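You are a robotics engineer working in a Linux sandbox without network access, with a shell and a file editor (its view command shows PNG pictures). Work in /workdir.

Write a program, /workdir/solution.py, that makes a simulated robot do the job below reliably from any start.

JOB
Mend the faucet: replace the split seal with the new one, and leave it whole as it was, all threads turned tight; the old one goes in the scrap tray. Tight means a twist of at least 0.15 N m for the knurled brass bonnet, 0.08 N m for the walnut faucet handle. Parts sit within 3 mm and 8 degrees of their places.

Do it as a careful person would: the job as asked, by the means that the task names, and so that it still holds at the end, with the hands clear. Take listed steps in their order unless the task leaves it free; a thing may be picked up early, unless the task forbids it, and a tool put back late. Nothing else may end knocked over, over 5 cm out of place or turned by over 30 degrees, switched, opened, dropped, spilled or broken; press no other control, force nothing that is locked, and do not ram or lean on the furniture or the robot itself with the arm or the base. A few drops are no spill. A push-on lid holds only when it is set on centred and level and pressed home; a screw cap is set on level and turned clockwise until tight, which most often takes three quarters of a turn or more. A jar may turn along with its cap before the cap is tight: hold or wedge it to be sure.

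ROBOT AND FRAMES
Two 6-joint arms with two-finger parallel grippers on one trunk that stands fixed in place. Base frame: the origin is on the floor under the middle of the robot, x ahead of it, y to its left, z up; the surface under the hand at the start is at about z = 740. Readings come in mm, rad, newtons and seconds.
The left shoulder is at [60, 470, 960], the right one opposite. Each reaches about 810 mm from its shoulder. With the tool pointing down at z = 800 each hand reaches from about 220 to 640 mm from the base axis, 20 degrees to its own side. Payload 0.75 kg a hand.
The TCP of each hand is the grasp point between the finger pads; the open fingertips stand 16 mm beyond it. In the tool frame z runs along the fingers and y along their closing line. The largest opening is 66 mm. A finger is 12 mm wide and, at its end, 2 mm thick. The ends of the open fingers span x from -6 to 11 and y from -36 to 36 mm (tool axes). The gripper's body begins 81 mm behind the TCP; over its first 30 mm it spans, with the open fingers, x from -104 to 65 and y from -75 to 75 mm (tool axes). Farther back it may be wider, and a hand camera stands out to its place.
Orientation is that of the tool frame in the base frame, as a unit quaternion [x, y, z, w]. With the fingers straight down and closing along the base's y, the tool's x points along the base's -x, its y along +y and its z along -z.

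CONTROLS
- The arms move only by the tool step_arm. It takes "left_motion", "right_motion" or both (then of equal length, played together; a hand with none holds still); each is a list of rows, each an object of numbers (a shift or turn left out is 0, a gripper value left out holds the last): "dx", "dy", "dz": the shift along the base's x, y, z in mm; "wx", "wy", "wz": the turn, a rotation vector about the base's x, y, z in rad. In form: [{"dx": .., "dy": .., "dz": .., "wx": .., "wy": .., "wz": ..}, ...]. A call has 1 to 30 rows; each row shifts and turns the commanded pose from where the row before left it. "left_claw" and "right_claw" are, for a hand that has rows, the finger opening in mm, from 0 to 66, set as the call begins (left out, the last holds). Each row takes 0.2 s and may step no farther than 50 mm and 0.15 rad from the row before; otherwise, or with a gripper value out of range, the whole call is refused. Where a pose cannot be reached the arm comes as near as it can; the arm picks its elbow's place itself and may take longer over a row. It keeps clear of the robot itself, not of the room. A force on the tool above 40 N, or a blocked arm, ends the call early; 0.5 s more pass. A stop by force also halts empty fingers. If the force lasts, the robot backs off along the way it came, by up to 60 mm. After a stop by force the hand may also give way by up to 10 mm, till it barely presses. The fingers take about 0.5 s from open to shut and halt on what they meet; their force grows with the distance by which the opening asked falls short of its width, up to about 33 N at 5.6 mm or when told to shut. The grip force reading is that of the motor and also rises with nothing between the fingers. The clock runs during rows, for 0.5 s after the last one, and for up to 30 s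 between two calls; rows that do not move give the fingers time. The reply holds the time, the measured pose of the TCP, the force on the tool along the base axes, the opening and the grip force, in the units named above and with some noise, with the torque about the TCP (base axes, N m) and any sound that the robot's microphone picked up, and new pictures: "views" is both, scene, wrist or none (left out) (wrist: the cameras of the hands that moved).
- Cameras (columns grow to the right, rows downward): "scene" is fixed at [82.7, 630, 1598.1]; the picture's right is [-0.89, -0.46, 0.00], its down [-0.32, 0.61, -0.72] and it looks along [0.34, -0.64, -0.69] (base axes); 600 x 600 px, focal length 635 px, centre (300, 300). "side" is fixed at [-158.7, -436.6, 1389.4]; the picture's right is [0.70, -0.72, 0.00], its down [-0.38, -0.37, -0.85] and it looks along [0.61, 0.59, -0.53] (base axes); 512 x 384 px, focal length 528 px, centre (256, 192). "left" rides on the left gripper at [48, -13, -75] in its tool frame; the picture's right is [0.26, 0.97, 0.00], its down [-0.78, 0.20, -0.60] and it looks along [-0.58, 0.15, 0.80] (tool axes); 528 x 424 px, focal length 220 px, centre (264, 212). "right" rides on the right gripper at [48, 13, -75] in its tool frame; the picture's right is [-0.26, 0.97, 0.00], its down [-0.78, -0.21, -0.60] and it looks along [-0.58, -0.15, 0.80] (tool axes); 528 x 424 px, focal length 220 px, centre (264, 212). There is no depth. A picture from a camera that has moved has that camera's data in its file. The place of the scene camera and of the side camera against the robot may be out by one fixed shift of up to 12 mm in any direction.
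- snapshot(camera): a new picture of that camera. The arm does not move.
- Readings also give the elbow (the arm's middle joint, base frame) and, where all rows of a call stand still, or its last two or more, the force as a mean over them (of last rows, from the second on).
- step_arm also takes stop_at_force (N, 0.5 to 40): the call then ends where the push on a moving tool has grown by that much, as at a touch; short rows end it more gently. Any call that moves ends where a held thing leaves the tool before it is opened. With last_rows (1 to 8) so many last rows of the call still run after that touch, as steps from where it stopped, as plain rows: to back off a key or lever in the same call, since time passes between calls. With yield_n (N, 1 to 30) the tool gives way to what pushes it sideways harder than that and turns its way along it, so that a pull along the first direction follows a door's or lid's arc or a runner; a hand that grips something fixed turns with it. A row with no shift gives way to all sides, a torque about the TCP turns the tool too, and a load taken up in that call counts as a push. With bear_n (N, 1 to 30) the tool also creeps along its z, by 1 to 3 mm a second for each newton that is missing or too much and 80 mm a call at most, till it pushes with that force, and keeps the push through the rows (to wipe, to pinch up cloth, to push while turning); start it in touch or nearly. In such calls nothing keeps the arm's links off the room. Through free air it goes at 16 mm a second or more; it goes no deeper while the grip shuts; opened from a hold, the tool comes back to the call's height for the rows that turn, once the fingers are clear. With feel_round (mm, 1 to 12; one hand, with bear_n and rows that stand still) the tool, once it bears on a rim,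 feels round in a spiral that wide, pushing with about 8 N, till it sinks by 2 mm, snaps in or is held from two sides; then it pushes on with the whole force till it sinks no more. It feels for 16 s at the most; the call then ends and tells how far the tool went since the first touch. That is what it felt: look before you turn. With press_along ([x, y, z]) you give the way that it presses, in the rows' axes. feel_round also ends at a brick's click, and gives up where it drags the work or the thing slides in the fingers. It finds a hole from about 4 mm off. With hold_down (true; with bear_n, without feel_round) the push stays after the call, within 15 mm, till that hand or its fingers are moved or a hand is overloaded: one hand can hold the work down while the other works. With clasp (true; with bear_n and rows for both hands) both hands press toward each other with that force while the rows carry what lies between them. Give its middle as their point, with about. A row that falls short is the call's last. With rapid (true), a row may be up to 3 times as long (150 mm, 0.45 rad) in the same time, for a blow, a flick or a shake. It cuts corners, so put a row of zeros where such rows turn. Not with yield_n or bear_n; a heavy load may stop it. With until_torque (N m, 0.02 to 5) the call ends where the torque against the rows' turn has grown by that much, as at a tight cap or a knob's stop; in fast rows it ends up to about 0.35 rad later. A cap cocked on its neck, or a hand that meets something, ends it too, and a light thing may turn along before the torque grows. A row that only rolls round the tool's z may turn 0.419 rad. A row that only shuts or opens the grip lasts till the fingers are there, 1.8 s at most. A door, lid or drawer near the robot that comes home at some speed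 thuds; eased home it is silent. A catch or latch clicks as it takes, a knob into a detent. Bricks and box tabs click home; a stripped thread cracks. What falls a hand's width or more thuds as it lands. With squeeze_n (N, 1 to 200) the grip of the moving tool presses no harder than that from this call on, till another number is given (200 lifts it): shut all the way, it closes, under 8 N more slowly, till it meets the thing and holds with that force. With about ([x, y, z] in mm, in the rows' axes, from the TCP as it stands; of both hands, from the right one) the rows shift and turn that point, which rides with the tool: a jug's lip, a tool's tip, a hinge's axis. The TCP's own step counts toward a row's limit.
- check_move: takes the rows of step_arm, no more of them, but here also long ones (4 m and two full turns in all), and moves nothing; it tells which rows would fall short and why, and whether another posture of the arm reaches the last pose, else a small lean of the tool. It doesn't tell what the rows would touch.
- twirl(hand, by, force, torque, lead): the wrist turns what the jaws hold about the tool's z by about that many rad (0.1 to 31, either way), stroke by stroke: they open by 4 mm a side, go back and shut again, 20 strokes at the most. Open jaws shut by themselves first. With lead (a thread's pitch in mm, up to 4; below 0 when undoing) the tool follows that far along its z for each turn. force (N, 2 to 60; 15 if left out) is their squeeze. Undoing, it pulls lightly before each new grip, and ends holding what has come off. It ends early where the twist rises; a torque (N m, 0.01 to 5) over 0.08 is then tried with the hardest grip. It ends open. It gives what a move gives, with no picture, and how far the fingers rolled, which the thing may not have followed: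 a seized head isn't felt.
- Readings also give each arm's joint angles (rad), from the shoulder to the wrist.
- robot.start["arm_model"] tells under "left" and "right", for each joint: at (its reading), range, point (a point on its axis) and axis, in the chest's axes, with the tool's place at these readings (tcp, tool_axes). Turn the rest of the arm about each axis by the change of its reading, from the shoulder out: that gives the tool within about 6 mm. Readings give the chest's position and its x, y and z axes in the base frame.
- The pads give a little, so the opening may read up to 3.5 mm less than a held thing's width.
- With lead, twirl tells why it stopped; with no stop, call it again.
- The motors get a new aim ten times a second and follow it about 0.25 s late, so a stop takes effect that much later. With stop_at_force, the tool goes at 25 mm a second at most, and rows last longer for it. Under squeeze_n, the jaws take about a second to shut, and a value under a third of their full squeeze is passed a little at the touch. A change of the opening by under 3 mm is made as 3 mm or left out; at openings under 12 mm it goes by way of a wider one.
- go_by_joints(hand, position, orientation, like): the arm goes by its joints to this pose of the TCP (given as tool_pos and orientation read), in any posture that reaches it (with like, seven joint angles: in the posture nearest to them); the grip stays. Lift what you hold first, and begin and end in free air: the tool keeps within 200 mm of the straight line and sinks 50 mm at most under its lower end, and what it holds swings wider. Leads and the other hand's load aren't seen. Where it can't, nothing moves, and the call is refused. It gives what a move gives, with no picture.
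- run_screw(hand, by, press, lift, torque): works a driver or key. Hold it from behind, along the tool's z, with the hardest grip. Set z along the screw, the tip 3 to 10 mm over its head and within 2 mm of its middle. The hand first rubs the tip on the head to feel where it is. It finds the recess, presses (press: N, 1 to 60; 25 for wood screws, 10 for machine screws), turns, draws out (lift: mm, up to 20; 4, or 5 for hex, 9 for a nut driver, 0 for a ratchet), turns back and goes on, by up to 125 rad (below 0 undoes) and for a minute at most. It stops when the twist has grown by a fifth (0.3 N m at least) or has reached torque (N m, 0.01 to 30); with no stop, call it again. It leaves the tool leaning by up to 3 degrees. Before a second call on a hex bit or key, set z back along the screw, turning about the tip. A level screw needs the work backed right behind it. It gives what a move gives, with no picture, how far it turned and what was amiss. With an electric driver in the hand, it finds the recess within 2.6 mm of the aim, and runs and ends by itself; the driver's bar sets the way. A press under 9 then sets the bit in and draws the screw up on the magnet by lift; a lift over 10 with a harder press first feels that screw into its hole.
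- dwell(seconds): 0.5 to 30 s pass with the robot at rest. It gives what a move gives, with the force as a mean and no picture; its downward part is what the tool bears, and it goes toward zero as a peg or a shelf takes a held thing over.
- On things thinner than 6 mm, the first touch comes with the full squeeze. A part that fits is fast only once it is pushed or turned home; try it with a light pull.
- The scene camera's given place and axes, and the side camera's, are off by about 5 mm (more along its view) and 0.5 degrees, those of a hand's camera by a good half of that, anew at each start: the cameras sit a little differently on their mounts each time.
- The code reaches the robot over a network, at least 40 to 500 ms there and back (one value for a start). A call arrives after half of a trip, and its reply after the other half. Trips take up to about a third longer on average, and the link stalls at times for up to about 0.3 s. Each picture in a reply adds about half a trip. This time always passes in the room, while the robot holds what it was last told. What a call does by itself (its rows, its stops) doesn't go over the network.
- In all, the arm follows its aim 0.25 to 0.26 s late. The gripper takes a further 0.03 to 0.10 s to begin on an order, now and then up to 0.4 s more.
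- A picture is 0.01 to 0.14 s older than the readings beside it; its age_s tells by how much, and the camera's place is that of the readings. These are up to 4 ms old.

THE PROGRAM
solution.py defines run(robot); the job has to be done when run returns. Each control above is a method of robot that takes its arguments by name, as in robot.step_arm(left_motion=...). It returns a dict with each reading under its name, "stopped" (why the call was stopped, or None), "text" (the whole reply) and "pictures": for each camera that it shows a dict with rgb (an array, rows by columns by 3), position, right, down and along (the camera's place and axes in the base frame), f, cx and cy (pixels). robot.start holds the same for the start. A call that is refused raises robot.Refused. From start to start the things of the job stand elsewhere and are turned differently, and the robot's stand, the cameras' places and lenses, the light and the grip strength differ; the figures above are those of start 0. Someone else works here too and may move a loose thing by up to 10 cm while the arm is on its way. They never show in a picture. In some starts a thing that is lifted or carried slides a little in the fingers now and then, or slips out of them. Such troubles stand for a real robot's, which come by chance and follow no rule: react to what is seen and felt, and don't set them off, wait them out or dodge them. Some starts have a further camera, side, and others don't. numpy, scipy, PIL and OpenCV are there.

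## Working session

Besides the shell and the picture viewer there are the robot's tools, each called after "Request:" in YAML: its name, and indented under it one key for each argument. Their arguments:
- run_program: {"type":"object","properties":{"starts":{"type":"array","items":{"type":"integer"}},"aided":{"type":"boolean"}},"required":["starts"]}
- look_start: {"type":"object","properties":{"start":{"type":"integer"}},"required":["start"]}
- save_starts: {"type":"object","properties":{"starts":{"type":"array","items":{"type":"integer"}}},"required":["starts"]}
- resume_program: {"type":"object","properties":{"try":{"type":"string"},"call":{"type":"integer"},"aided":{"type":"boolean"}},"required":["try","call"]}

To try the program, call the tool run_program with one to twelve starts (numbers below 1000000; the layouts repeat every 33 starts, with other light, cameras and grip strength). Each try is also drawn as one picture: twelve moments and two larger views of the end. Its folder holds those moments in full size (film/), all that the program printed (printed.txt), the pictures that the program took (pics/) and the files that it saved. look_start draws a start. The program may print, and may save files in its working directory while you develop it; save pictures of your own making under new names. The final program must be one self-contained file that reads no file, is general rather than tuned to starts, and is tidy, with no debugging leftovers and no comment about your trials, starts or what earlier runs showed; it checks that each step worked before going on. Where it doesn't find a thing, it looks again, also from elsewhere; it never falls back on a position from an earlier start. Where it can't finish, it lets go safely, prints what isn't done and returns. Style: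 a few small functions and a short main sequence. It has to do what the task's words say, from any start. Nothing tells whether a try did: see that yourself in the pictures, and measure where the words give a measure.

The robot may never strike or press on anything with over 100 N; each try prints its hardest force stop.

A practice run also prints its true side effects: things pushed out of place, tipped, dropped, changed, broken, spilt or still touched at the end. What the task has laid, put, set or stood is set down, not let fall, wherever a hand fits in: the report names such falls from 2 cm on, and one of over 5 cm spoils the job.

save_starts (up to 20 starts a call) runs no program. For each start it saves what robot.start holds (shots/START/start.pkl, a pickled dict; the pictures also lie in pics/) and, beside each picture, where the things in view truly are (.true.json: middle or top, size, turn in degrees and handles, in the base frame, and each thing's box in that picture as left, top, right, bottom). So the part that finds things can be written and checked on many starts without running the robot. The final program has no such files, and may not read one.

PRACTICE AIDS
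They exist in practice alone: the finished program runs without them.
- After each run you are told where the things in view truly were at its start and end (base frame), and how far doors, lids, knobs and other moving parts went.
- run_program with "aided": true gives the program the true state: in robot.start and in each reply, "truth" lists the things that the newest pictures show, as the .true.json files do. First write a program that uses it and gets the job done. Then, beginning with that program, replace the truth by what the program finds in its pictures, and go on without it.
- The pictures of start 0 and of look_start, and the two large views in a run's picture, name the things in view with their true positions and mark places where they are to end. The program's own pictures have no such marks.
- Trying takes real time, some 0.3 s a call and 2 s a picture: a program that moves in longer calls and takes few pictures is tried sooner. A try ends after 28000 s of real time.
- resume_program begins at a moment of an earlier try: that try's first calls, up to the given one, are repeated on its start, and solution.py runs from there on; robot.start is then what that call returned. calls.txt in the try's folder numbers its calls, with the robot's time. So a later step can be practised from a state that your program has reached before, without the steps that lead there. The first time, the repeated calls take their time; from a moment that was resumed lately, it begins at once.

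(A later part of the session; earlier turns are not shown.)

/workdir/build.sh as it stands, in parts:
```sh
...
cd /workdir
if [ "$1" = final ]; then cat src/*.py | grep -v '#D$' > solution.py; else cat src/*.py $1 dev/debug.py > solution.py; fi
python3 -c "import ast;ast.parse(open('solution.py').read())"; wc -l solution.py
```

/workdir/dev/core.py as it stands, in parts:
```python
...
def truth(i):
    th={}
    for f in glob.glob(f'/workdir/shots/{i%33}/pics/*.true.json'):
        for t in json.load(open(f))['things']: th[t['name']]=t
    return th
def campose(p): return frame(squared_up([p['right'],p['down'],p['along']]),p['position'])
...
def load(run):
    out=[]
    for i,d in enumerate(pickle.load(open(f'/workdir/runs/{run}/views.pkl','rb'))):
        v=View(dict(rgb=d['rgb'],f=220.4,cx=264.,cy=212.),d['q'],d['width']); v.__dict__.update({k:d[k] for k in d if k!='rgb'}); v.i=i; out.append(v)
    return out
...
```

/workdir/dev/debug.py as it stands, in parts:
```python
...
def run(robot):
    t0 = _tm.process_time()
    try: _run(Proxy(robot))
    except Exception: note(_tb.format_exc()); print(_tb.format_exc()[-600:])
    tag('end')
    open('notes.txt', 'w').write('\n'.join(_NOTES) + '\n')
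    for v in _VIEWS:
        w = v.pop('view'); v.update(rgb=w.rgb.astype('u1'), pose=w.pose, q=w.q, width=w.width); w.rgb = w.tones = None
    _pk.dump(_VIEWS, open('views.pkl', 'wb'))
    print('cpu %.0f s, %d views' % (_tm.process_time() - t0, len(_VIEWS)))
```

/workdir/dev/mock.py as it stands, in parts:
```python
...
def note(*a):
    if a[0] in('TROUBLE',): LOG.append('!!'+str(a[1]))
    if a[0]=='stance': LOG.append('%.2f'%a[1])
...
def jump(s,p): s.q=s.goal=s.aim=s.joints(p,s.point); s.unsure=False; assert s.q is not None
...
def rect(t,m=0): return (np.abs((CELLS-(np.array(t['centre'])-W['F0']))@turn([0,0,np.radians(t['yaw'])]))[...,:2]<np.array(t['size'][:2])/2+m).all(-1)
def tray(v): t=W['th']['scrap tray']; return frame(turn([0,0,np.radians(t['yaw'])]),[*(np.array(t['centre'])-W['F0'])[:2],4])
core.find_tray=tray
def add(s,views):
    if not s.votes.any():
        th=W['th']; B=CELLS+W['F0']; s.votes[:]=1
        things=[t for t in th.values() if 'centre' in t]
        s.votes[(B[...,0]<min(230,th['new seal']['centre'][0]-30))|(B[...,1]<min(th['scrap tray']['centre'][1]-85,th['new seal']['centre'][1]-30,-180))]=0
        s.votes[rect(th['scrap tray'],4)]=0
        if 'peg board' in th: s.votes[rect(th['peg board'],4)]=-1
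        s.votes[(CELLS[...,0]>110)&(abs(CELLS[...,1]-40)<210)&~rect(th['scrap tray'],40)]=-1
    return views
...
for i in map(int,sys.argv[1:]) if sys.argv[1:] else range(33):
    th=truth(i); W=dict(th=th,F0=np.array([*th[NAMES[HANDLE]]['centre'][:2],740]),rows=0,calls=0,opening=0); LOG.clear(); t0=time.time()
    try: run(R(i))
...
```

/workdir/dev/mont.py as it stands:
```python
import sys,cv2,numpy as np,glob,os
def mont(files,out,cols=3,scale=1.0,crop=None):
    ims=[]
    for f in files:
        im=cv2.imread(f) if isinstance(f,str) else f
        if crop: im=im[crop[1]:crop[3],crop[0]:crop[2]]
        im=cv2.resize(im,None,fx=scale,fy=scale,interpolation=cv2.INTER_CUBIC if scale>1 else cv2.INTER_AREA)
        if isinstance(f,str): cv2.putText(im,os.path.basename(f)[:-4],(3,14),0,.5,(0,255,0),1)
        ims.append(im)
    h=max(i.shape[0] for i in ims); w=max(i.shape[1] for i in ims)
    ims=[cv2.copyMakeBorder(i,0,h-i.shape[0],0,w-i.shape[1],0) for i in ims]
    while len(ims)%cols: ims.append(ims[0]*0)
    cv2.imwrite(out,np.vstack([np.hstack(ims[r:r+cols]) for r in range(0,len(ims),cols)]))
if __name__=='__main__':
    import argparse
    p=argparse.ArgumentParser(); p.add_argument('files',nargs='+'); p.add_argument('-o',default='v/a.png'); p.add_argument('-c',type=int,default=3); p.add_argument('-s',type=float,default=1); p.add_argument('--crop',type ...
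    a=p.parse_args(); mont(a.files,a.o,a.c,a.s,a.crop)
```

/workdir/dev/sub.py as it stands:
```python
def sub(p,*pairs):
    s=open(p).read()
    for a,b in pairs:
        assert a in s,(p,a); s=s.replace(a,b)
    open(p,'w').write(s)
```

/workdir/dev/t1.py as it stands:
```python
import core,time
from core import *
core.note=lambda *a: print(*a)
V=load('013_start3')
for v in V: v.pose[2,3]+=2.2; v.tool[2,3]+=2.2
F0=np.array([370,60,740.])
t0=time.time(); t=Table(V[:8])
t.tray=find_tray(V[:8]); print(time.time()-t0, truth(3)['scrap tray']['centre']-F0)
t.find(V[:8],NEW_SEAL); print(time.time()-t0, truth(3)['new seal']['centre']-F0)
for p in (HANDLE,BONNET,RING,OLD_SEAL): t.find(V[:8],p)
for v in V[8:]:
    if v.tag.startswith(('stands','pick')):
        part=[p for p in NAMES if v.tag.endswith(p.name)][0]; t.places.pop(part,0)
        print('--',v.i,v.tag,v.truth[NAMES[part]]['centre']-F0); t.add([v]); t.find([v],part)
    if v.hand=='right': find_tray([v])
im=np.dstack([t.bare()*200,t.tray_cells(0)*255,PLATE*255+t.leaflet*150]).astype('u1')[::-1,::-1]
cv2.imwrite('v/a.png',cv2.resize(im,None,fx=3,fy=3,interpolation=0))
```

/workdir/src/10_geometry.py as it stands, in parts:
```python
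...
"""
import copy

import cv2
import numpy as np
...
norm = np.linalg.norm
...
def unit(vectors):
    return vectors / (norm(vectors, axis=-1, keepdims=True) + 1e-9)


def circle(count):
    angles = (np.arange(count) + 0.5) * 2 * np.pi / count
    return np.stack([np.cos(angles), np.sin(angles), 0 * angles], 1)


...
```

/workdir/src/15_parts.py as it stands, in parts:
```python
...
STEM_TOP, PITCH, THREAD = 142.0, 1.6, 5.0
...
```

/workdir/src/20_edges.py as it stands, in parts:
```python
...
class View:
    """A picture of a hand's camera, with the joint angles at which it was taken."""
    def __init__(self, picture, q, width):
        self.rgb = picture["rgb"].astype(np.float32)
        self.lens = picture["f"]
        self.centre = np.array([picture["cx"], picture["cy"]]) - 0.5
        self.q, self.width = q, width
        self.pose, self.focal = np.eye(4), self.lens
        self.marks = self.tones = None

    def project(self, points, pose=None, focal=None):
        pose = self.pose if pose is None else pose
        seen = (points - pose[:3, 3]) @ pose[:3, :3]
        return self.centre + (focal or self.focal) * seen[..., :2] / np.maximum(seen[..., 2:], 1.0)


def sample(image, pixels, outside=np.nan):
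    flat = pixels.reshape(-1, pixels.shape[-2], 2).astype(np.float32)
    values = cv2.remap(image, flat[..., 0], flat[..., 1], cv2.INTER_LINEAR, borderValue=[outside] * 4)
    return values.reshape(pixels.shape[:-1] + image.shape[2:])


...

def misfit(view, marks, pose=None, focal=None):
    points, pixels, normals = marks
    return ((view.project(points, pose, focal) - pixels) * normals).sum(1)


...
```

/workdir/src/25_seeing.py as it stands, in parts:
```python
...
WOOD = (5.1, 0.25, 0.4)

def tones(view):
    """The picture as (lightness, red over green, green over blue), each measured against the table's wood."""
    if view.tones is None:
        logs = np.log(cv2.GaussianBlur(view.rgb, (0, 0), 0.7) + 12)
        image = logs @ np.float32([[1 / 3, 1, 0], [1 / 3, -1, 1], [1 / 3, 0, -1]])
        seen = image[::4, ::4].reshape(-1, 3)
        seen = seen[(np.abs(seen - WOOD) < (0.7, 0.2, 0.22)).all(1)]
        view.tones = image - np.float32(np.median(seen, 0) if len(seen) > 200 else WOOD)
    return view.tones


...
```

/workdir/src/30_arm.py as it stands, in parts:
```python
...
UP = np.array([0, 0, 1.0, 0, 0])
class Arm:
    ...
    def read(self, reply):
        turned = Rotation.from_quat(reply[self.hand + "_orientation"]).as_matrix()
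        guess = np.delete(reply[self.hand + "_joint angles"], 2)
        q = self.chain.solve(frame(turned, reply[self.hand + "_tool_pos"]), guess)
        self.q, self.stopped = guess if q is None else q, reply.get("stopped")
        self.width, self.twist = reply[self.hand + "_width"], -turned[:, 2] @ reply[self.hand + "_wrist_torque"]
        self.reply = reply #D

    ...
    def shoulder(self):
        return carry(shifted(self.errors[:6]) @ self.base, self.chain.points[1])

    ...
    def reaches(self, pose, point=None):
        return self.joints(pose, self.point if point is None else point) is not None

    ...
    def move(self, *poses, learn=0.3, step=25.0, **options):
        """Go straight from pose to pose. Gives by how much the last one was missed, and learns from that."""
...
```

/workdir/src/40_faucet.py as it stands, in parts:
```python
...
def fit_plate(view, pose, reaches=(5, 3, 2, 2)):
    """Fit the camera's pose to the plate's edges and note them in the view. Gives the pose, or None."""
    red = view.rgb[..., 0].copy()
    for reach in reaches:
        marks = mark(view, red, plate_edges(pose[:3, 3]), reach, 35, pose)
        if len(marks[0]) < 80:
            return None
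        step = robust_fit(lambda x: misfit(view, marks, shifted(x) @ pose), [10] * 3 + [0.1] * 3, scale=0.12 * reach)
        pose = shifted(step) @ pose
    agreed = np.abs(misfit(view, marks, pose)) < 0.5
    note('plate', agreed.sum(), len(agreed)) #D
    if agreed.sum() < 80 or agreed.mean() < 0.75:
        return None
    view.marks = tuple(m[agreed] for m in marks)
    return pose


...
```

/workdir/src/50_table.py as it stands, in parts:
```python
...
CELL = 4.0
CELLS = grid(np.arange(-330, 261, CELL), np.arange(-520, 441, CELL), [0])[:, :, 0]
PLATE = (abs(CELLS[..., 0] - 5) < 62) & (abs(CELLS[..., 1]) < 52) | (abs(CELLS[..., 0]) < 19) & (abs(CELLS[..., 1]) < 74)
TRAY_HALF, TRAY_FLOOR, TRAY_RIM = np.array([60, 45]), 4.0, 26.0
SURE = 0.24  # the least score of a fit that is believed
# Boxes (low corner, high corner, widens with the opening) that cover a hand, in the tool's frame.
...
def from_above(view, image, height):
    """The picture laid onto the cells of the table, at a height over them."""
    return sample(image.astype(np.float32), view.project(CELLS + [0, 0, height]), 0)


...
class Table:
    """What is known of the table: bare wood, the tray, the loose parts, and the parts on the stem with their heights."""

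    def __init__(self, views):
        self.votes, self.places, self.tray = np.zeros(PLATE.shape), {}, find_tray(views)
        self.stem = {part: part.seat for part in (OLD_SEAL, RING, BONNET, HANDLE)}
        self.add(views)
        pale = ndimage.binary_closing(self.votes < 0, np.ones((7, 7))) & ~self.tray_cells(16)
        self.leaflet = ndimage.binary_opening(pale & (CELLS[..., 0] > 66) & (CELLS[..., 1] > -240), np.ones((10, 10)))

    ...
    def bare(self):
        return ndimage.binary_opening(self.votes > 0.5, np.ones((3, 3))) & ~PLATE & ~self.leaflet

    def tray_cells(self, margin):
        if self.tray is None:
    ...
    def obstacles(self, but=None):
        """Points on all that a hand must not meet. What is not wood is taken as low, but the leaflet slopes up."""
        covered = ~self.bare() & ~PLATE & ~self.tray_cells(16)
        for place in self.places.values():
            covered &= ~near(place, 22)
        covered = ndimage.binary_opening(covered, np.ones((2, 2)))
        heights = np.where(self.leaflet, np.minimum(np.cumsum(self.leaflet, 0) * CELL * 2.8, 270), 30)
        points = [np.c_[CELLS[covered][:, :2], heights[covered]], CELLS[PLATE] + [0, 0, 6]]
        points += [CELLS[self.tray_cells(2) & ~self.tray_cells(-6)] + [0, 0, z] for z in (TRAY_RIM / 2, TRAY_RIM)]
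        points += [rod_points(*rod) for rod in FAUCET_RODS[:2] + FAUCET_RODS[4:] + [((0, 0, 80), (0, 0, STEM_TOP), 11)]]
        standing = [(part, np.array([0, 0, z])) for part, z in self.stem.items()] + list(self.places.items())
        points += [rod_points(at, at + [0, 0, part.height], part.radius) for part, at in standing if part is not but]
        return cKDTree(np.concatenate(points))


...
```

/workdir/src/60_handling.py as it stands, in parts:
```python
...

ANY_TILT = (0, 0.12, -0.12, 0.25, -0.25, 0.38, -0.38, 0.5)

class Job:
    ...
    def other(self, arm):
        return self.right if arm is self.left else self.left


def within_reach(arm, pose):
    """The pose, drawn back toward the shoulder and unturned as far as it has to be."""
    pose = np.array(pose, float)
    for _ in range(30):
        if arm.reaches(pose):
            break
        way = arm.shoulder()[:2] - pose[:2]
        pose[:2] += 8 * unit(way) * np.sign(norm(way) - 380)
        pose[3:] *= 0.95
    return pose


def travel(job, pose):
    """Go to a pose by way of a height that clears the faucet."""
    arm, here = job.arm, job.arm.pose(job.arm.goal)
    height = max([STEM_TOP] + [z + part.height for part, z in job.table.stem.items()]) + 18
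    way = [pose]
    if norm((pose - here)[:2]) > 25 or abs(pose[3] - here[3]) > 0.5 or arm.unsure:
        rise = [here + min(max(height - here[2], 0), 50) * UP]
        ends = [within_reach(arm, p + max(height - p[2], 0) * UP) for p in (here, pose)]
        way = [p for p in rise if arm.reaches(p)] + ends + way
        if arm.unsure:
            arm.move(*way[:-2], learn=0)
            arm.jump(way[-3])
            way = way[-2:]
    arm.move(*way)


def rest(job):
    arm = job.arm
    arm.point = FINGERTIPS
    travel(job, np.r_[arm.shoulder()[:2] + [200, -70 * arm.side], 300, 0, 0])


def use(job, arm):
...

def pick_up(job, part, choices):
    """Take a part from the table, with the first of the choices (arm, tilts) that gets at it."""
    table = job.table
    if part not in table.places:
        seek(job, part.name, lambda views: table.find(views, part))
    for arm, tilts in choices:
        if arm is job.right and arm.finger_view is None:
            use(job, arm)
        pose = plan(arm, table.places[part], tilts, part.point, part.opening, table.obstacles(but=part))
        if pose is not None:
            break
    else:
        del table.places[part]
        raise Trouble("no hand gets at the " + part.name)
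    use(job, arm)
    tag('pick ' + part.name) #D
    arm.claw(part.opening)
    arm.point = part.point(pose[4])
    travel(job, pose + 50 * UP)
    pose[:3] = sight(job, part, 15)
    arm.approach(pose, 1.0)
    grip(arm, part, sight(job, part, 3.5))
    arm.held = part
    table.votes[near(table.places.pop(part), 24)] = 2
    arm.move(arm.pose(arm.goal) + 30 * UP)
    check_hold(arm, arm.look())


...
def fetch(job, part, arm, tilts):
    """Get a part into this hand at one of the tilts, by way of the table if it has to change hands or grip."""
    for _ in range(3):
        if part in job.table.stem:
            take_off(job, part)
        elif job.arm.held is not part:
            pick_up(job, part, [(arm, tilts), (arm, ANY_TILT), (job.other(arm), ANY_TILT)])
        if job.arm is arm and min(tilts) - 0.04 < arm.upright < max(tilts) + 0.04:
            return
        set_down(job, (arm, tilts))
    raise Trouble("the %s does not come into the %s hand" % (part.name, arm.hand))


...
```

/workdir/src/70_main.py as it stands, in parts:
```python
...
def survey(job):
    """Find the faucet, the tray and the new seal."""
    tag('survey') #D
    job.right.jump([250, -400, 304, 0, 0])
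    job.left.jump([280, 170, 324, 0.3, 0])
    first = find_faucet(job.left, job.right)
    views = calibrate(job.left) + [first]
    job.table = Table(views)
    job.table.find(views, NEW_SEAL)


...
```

```bash
cd /workdir && python3 - <<'EOF'
import sys; sys.path.insert(0,'dev')
from core import *
for i in (6,7,20,8,14,32,9,0):
    th=truth(i); print(i,{k[:9]:(t.get('centre') or t.get('top'))[:2] for k,t in th.items() if k!='knurled brass bonnet'})
EOF
sed -i "s/    if a\[0\] in('TROUBLE',): LOG.append('!!'+str(a\[1\]))/    if a[0] in('TROUBLE',): LOG.append('!!'+str(a[1]))\n    if len(sys.argv)==2 and a[0] in('move','TROUBLE'): print(a[:3], traceback.format_exc()[-700:] if a[0]=='TROUBLE' else '')/" dev/mock.py; python3 dev/mock.py 6 | grep -m1 -B8 -A14 TROUBLE
```

```text
6 {'new seal': [278.0, -106.0], 'walnut fa': [370.0, 60.0], 'scrap': [385.0, -91.0], 'peg board': [313.0, 290.0], 'scrap tra': [385.0, -91.0]}
7 {'new seal': [520.0, 38.0], 'walnut fa': [420.0, 110.0], 'scrap': [422.0, -133.0], 'scrap tra': [422.0, -133.0], 'peg board': [384.0, 353.0]}
20 {'new seal': [345.0, 96.0], 'walnut fa': [470.0, 210.0], 'scrap': [381.0, -42.0], 'peg board': [374.0, 413.0], 'leaflet': [671.0, 238.0]}
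8 {'new seal': [362.0, -53.0], 'walnut fa': [470.0, 160.0], 'scrap': [450.0, 18.0], 'scrap tra': [450.0, 18.0], 'peg board': [300.0, 384.0]}
14 {'new seal': [531.0, 24.0], 'walnut fa': [470.0, 160.0], 'scrap': [372.0, -25.0], 'scrap tra': [372.0, -25.0], 'peg board': [484.0, 403.0]}
32 {'new seal': [334.0, -135.0], 'walnut fa': [470.0, 160.0], 'scrap': [320.0, 146.0], 'scrap tra': [320.0, 146.0], 'peg board': [410.0, 442.0]}
9 {'new seal': [348.0, 183.0], 'walnut fa': [470.0, 210.0], 'scrap': [392.0, 63.0], 'peg board': [336.0, 393.0], 'leaflet': [665.0, 293.0], 'scrap tra': [392.0, 63.0]}
0 {'new seal': [318.0, -73.0], 'walnut fa': [470.0, 110.0], 'scrap': [451.0, -19.0], 'peg board': [311.0, 241.0], 'scrap tra': [451.0, -19.0]}
('move', 'r', array([  15., -151.,   34.,    0.,    0.])) 
('move', 'r', array([  15., -151.,   13.,    0.,    0.])) 
('move', 'r', array([  15. , -151. ,    2.5,    0. ,    0. ])) 
('move', 'r', array([  15. , -151. ,   50.5,    0. ,   -0. ])) 
('move', 'r', array([-110. , -460.1,  300. ,    0. ,    0. ])) 
('move', 'l', array([ -92.  , -166.  ,   50.  ,   -2.45,   -0.38])) 
('move', 'l', array([ -92.  , -166.  ,    0.  ,   -2.45,   -0.38])) 
('move', 'l', array([ -92.  , -166.  ,   30.  ,   -2.45,   -0.38])) 
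('TROUBLE', Trouble('the left arm does not reach that far'), 'truly') workdir/src/60_handling.py", line 196, in fetch
    set_down(job, (arm, tilts))
    ~~~~~~~~^^^^^^^^^^^^^^^^^^^
  File "/workdir/src/60_handling.py", line 184, in set_down
    lower(job, spot, [arm.upright], still_free)
    ~~~~~^^^^^^^^^^^^^^^^^^^^^^^^^^^^^^^^^^^^^^
  File "/workdir/src/60_handling.py", line 155, in lower
    travel(job, within_reach(arm, pose + height * UP))
    ~~~~~~^^^^^^^^^^^^^^^^^^^^^^^^^^^^^^^^^^^^^^^^^^^^
  File "/workdir/src/60_handling.py", line 44, in travel
    arm.move(*way)
    ~~~~~~~~^^^^^^
  File "/workdir/src/30_arm.py", line 119, in move
    raise Trouble("the %s arm does not reach that far" % self.hand)
core.Trouble: the left arm does not reach that farException ignored on flushing sys.stdout:
BrokenPipeError: [Errno 32] Broken pipe
```

```bash
cd /workdir && python3 dev/mont.py shots/20/pics/*scene.png shots/7/pics/*scene.png shots/6/pics/*scene.png -c 3 -s 0.9
```

```text
(no output)
```

View /workdir/v/a.png

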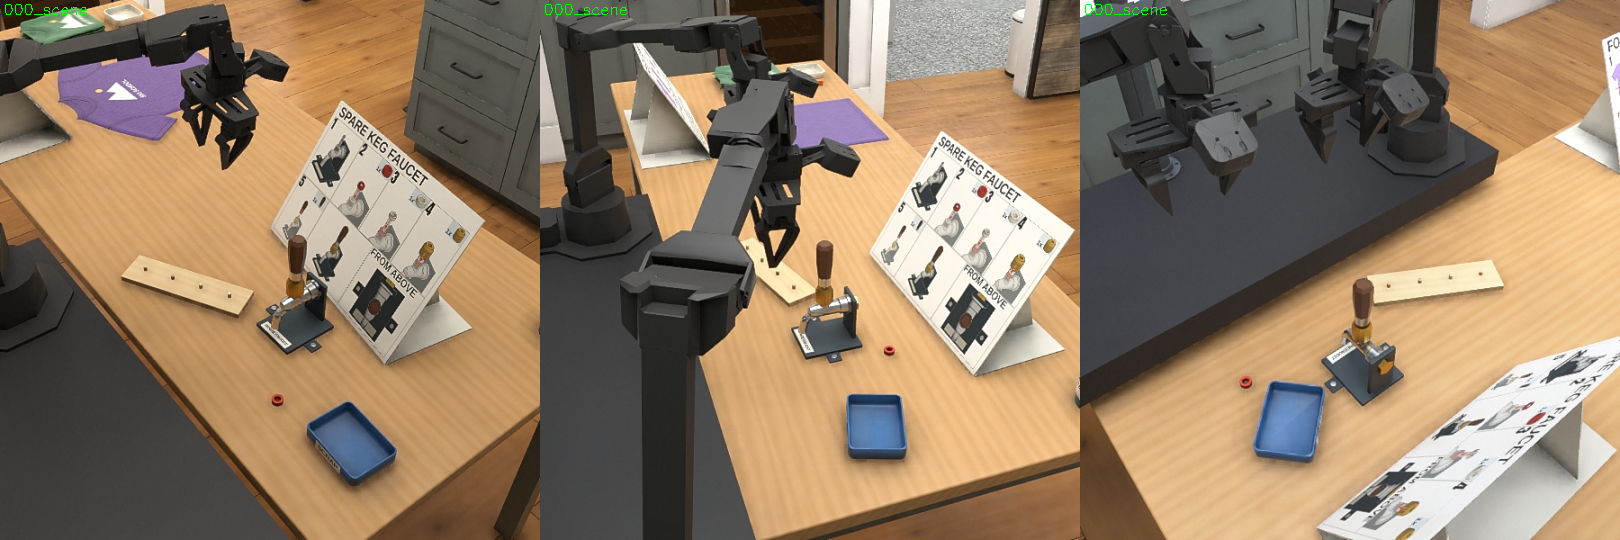

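```bash
cd /workdir && cat > dev/t4.py <<'EOF'
from core import *
ims=[]
for i,c in ((6,'scene'),(20,'scene'),(0,'side')):
    p=pickle.load(open(f'shots/{i}/start.pkl','rb'))['pictures'][c]; v=View(p,None,66); v.pose=campose(p)
    im=(255*(v.rgb[...,::-1]/255)**.6).astype('u1').copy()
    for (x,z),col in (((150,830),(0,255,0)),((150,770),(0,0,255)),((180,830),(255,0,0))):
        for y in range(-600,601,25): cv2.circle(im,tuple(map(int,v.project(np.array([x,y,z],float)))),1,col,-1)
    ims.append(im)
mont(ims,'v/a.png',3)
EOF
python3 dev/t4.py
```

```text
(no output)
```

View /workdir/v/a.png

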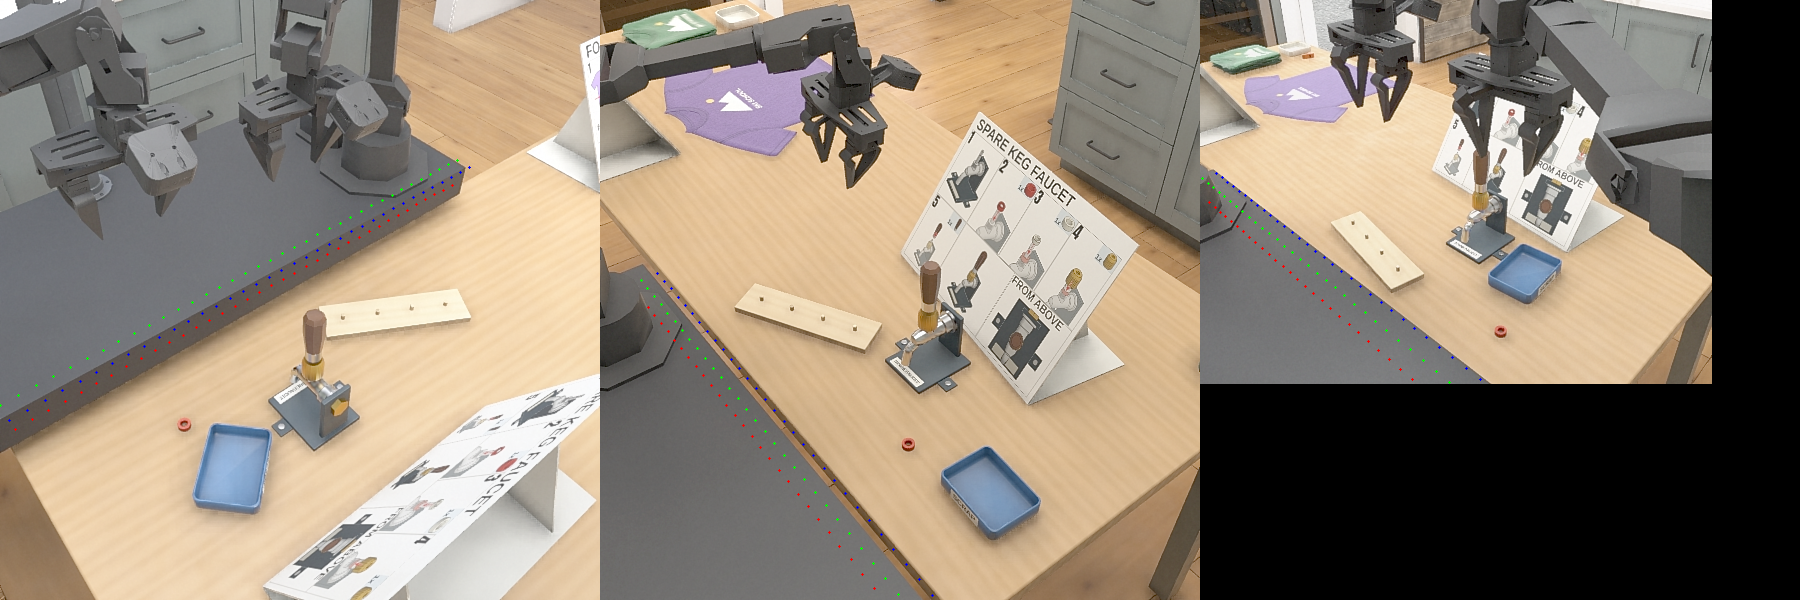

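```bash
cd /workdir
python3 - <<'EOF'
import sys; sys.path.insert(0,'dev')
from sub import sub
sub('src/50_table.py',("    def __init__(self, views):\n","    def __init__(self, views, shoulder):\n        self.deck = CELLS[..., 0] < shoulder[0] + DECK_FRONT\n"),
("SURE = 0.24","DECK_FRONT, DECK_TOP = 116.0, 95.0  # the robot's own stand, before its shoulders and over the table\nSURE = 0.24"),
("np.cumsum(self.leaflet, 0) * CELL * 2.8, 270), 30)","np.cumsum(self.leaflet, 0) * CELL * 2.8, 270), 30)\n        heights[self.deck] = DECK_TOP"),
("& ~PLATE & ~self.leaflet\n\n    def tray_cells","& ~PLATE & ~self.leaflet & ~self.deck\n\n    def tray_cells"))
sub('src/70_main.py',("Table(views)","Table(views, job.left.shoulder())"))
s=open('src/60_handling.py').read()
a=s.index('def within_reach'); b=s.index('def rest(')
s=s[:a]+'''def within_reach(arm, pose):
    """The pose, drawn toward the middle of the arm's reach as far as it has to be."""
    pose = np.array(pose, float)
    for _ in range(40):
        way = pose[:2] - arm.shoulder()[:2]
        outward = np.r_[6 * unit(way) * np.sign(norm(way) - 380), 0, 0, 0]
        if arm.reaches(pose + outward):
            break
        pose = (pose - outward) * [1, 1, 1, 0.99, 0.99]
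    return pose


def travel(job, pose):
    """Go to a pose by way of a height that clears the faucet."""
    arm = job.arm
    height = max([STEM_TOP] + [z + part.height for part, z in job.table.stem.items()]) + 18

    def go(*corners):
        way = [between for a, b in zip((arm.pose(arm.goal),) + corners, corners)
               for between in np.linspace(a, b, int(max(norm((b - a)[:3]) / 45, abs(b - a)[3] / 0.26)) + 2)[1:]]
        arm.move(*[within_reach(arm, between) for between in way[:-1]], way[-1], learn=0.3 * (not arm.unsure))
    here = arm.pose(arm.goal)
    ends = [p + max(height - p[2], 0) * UP for p in (here, pose)]
    if arm.unsure:
        go(within_reach(arm, ends[0]))
        arm.jump(arm.pose(arm.goal))
        go(ends[1], pose)
    elif norm((pose - here)[:2]) > 25 or abs(pose - here)[3] > 0.5:
        go(*ends, pose)
    else:
        go(pose)


'''+s[b:]
s=s.replace("[(arm, tilts), (arm, ANY_TILT), (job.other(arm), ANY_TILT)])","arm, tilts)")
s=s.replace('''def pick_up(job, part, choices):
    """Take a part from the table, with the first of the choices (arm, tilts) that gets at it."""''','''def pick_up(job, part, arm, tilts):
    """Take a part from the table: with this arm at one of the tilts if that can be done, else in any way."""''')
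s=s.replace("    for arm, tilts in choices:\n","    nearest = sorted((job.left, job.right), key=lambda a: norm(a.shoulder() - table.places[part]))\n    for arm, tilts in [(arm, tilts)] + [(a, ANY_TILT) for a in nearest]:\n")
open('src/60_handling.py','w').write(s)
sub('dev/mock.py',("def tray(v): t=W['th']['scrap tray']","def tray(v): t=W['th']['scrap tray']"),
("    th=truth(i); W=","    th=truth(i); th.setdefault('scrap tray',dict(centre=th['scrap']['top'],size=[120,90],yaw=th['scrap']['yaw'])); W="),
("(CELLS[...,0]>110)","(CELLS[...,0]>max(110,th['new seal']['centre'][0]-W['F0'][0]+70))"))
EOF
python3 dev/mock.py 2>&1 | cut -c1-200
```

```text
0 [470. 110.] 151 5s 0.00 | 0.00 | 0.00 | 0.00
1 [420. 110.] 182 7s 0.00 | 0.00 | 0.00 | 0.00 | set split seal | survey | set new seal
2 [370.  60.] 182 7s 0.00 | 0.00 | 0.00 | 0.00 | set split seal | survey | set new seal
3 [370.  60.] 171 8s 0.00 | 0.00 | 0.00 | 0.00 | set split seal | survey
4 [470.  60.] 171 6s 0.21 | 0.07 | 0.07 | 0.07 | set split seal | survey
5 [470.  60.] 171 6s 0.21 | 0.07 | 0.07 | 0.07 | set split seal | survey
6 [370.  60.] 182 10s 0.00 | 0.00 | 0.00 | 0.00 | set split seal | survey | set new seal
7 [420. 110.] 119 18s 0.00 | 0.00 | 0.00 | 0.00 | set split seal | survey | !!no hand gets at the new seal | seek new seal | !!no hand gets at the new seal | seek new seal | !!no hand gets at the new 
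    try: run(R(i))
         ~~~^^^^^^
  File "/workdir/src/70_main.py", line 94, in run
    persist(job, step, part)
    ~~~~~~~^^^^^^^^^^^^^^^^^
  File "/workdir/src/70_main.py", line 83, in persist
    raise Trouble("giving up on the " + part.name)
core.Trouble: giving up on the new seal

8 [470. 160.] 171 5s 0.00 | 0.00 | 0.00 | 0.00 | survey | set new seal
9 [470. 210.] 151 3s 0.00 | 0.00 | 0.00 | 0.00
10 [370.  60.] 171 5s 0.00 | 0.00 | 0.00 | 0.00 | set split seal | survey
11 [470.  60.] 171 4s 0.21 | 0.07 | 0.07 | 0.07 | set split seal | survey
12 [420.  10.] 182 5s 0.21 | 0.07 | 0.14 | 0.14 | set split seal | survey | set new seal
13 [420. 110.] 171 3s 0.00 | 0.00 | 0.00 | 0.00 | set split seal | survey
14 [470. 160.] 162 4s 0.00 | 0.00 | 0.00 | 0.00 | set new seal
15 [470.  60.] 171 3s 0.21 | 0.07 | 0.07 | 0.07 | set split seal | survey
16 [420. 110.] 182 5s 0.00 | 0.00 | 0.00 | 0.00 | set split seal | survey | set new seal
17 [470.  60.] 182 4s 0.21 | 0.07 | 0.07 | 0.07 | set split seal | survey | set new seal
18 [470.  60.] 171 3s 0.21 | 0.07 | 0.07 | 0.07 | set split seal | survey
19 [370.  60.] 182 4s 0.00 | 0.00 | 0.00 | 0.00 | set split seal | survey | set new seal
20 [470. 210.] 151 3s 0.00 | 0.00 | 0.00 | 0.00
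21 [420.  10.] 182 4s 0.21 | 0.07 | 0.14 | 0.14 | set split seal | survey | set new seal
22 [470.  60.] 171 3s 0.21 | 0.07 | 0.07 | 0.07 | set split seal | survey
23 [370.  60.] 182 4s 0.00 | 0.00 | 0.00 | 0.00 | set split seal | survey | set new seal
24 [470.  60.] 171 3s 0.21 | 0.07 | 0.07 | 0.07 | set split seal | survey
25 [370.  60.] 171 4s 0.00 | 0.00 | 0.00 | 0.00 | set split seal | survey
26 [470.  60.] 182 4s 0.21 | 0.07 | 0.07 | 0.07 | set split seal | survey | set new seal
27 [470.  60.] 171 3s 0.21 | 0.07 | 0.07 | 0.07 | set split seal | survey
28 [420. 110.] 171 4s 0.00 | 0.00 | 0.00 | 0.00 | set split seal | survey
29 [370.  60.] 171 5s 0.00 | 0.00 | 0.00 | 0.00 | set split seal | survey
30 [420.  10.] 171 5s 0.21 | 0.07 | 0.14 | 0.14 | set split seal | survey
31 [370.  10.] 171 5s 0.07 | 0.00 | 0.00 | 0.00 | set split seal | survey
32 [470. 160.] 171 4s 0.00 | 0.00 | 0.00 | 0.00 | survey | set new seal
```

```bash
cd /workdir && python3 - <<'EOF'
import sys; sys.path.insert(0,'dev')
from sub import sub
sub('src/10_geometry.py',("import copy\n","import copy\nimport functools\n"))
sub('src/20_edges.py',('picture["rgb"].astype(np.float32)','picture["rgb"]'),
('''        self.lens = picture["f"]
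        self.centre = np.array([picture["cx"], picture["cy"]]) - 0.5
        self.q, self.width = q, width
        self.pose, self.focal = np.eye(4), self.lens
        self.marks = self.tones = None

    def project(self, points, pose=None, focal=None):''','''        self.focal, self.centre = picture["f"], np.array([picture["cx"], picture["cy"]]) - 0.5
        self.q, self.width, self.pose, self.marks = q, width, np.eye(4), None

    def project(self, points, pose=None):'''),("(focal or self.focal)","self.focal"),
("cv2.remap(image,","cv2.remap(np.float32(image),"),
("def misfit(view, marks, pose=None, focal=None):","def misfit(view, marks, pose):"),("view.project(points, pose, focal)","view.project(points, pose)"))
sub('src/25_seeing.py',('''def tones(view):''','''@functools.lru_cache(10)
def tones(view):'''),('''    if view.tones is None:
        logs = np.log(cv2.GaussianBlur(view.rgb, (0, 0), 0.7) + 12)
        image = logs @ np.float32([[1 / 3, 1, 0], [1 / 3, -1, 1], [1 / 3, 0, -1]])
        seen = image[::4, ::4].reshape(-1, 3)
        seen = seen[(np.abs(seen - WOOD) < (0.7, 0.2, 0.22)).all(1)]
        view.tones = image - np.float32(np.median(seen, 0) if len(seen) > 200 else WOOD)
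    return view.tones
''','''    logs = np.log(cv2.GaussianBlur(np.float32(view.rgb), (0, 0), 0.7) + 12)
    image = logs @ np.float32([[1 / 3, 1, 0], [1 / 3, -1, 1], [1 / 3, 0, -1]])
    seen = image[::4, ::4].reshape(-1, 3)
    seen = seen[(np.abs(seen - WOOD) < (0.7, 0.2, 0.22)).all(1)]
    return image - np.float32(np.median(seen, 0) if len(seen) > 200 else WOOD)
'''))
sub('src/40_faucet.py',("red = view.rgb[..., 0].copy()","red = np.float32(view.rgb[..., 0])"))
sub('src/50_table.py',("sample(image.astype(np.float32),","sample(image,"))
sub('src/60_handling.py',("0.38, -0.38, 0.5)","0.38, -0.38, 0.5, 0.6, 0.7)"))
sub('dev/debug.py',("; w.rgb = w.tones = None",""))
EOF
python3 dev/mock.py 7 14 | cut -c1-200; python3 dev/t1.py | head -5; ./build.sh
```

```text
7 [420. 110.] 182 9s 0.00 | 0.00 | 0.00 | 0.00 | set split seal | survey | set new seal
14 [470. 160.] 162 7s 0.00 | 0.00 | 0.00 | 0.00 | set new seal
1247 solution.pyTraceback (most recent call last):
  File "/workdir/dev/t1.py", line 7, in <module>
    t0=time.time(); t=Table(V[:8])
                      ~~~~~^^^^^^^
TypeError: Table.__init__() missing 1 required positional argument: 'shoulder'
```

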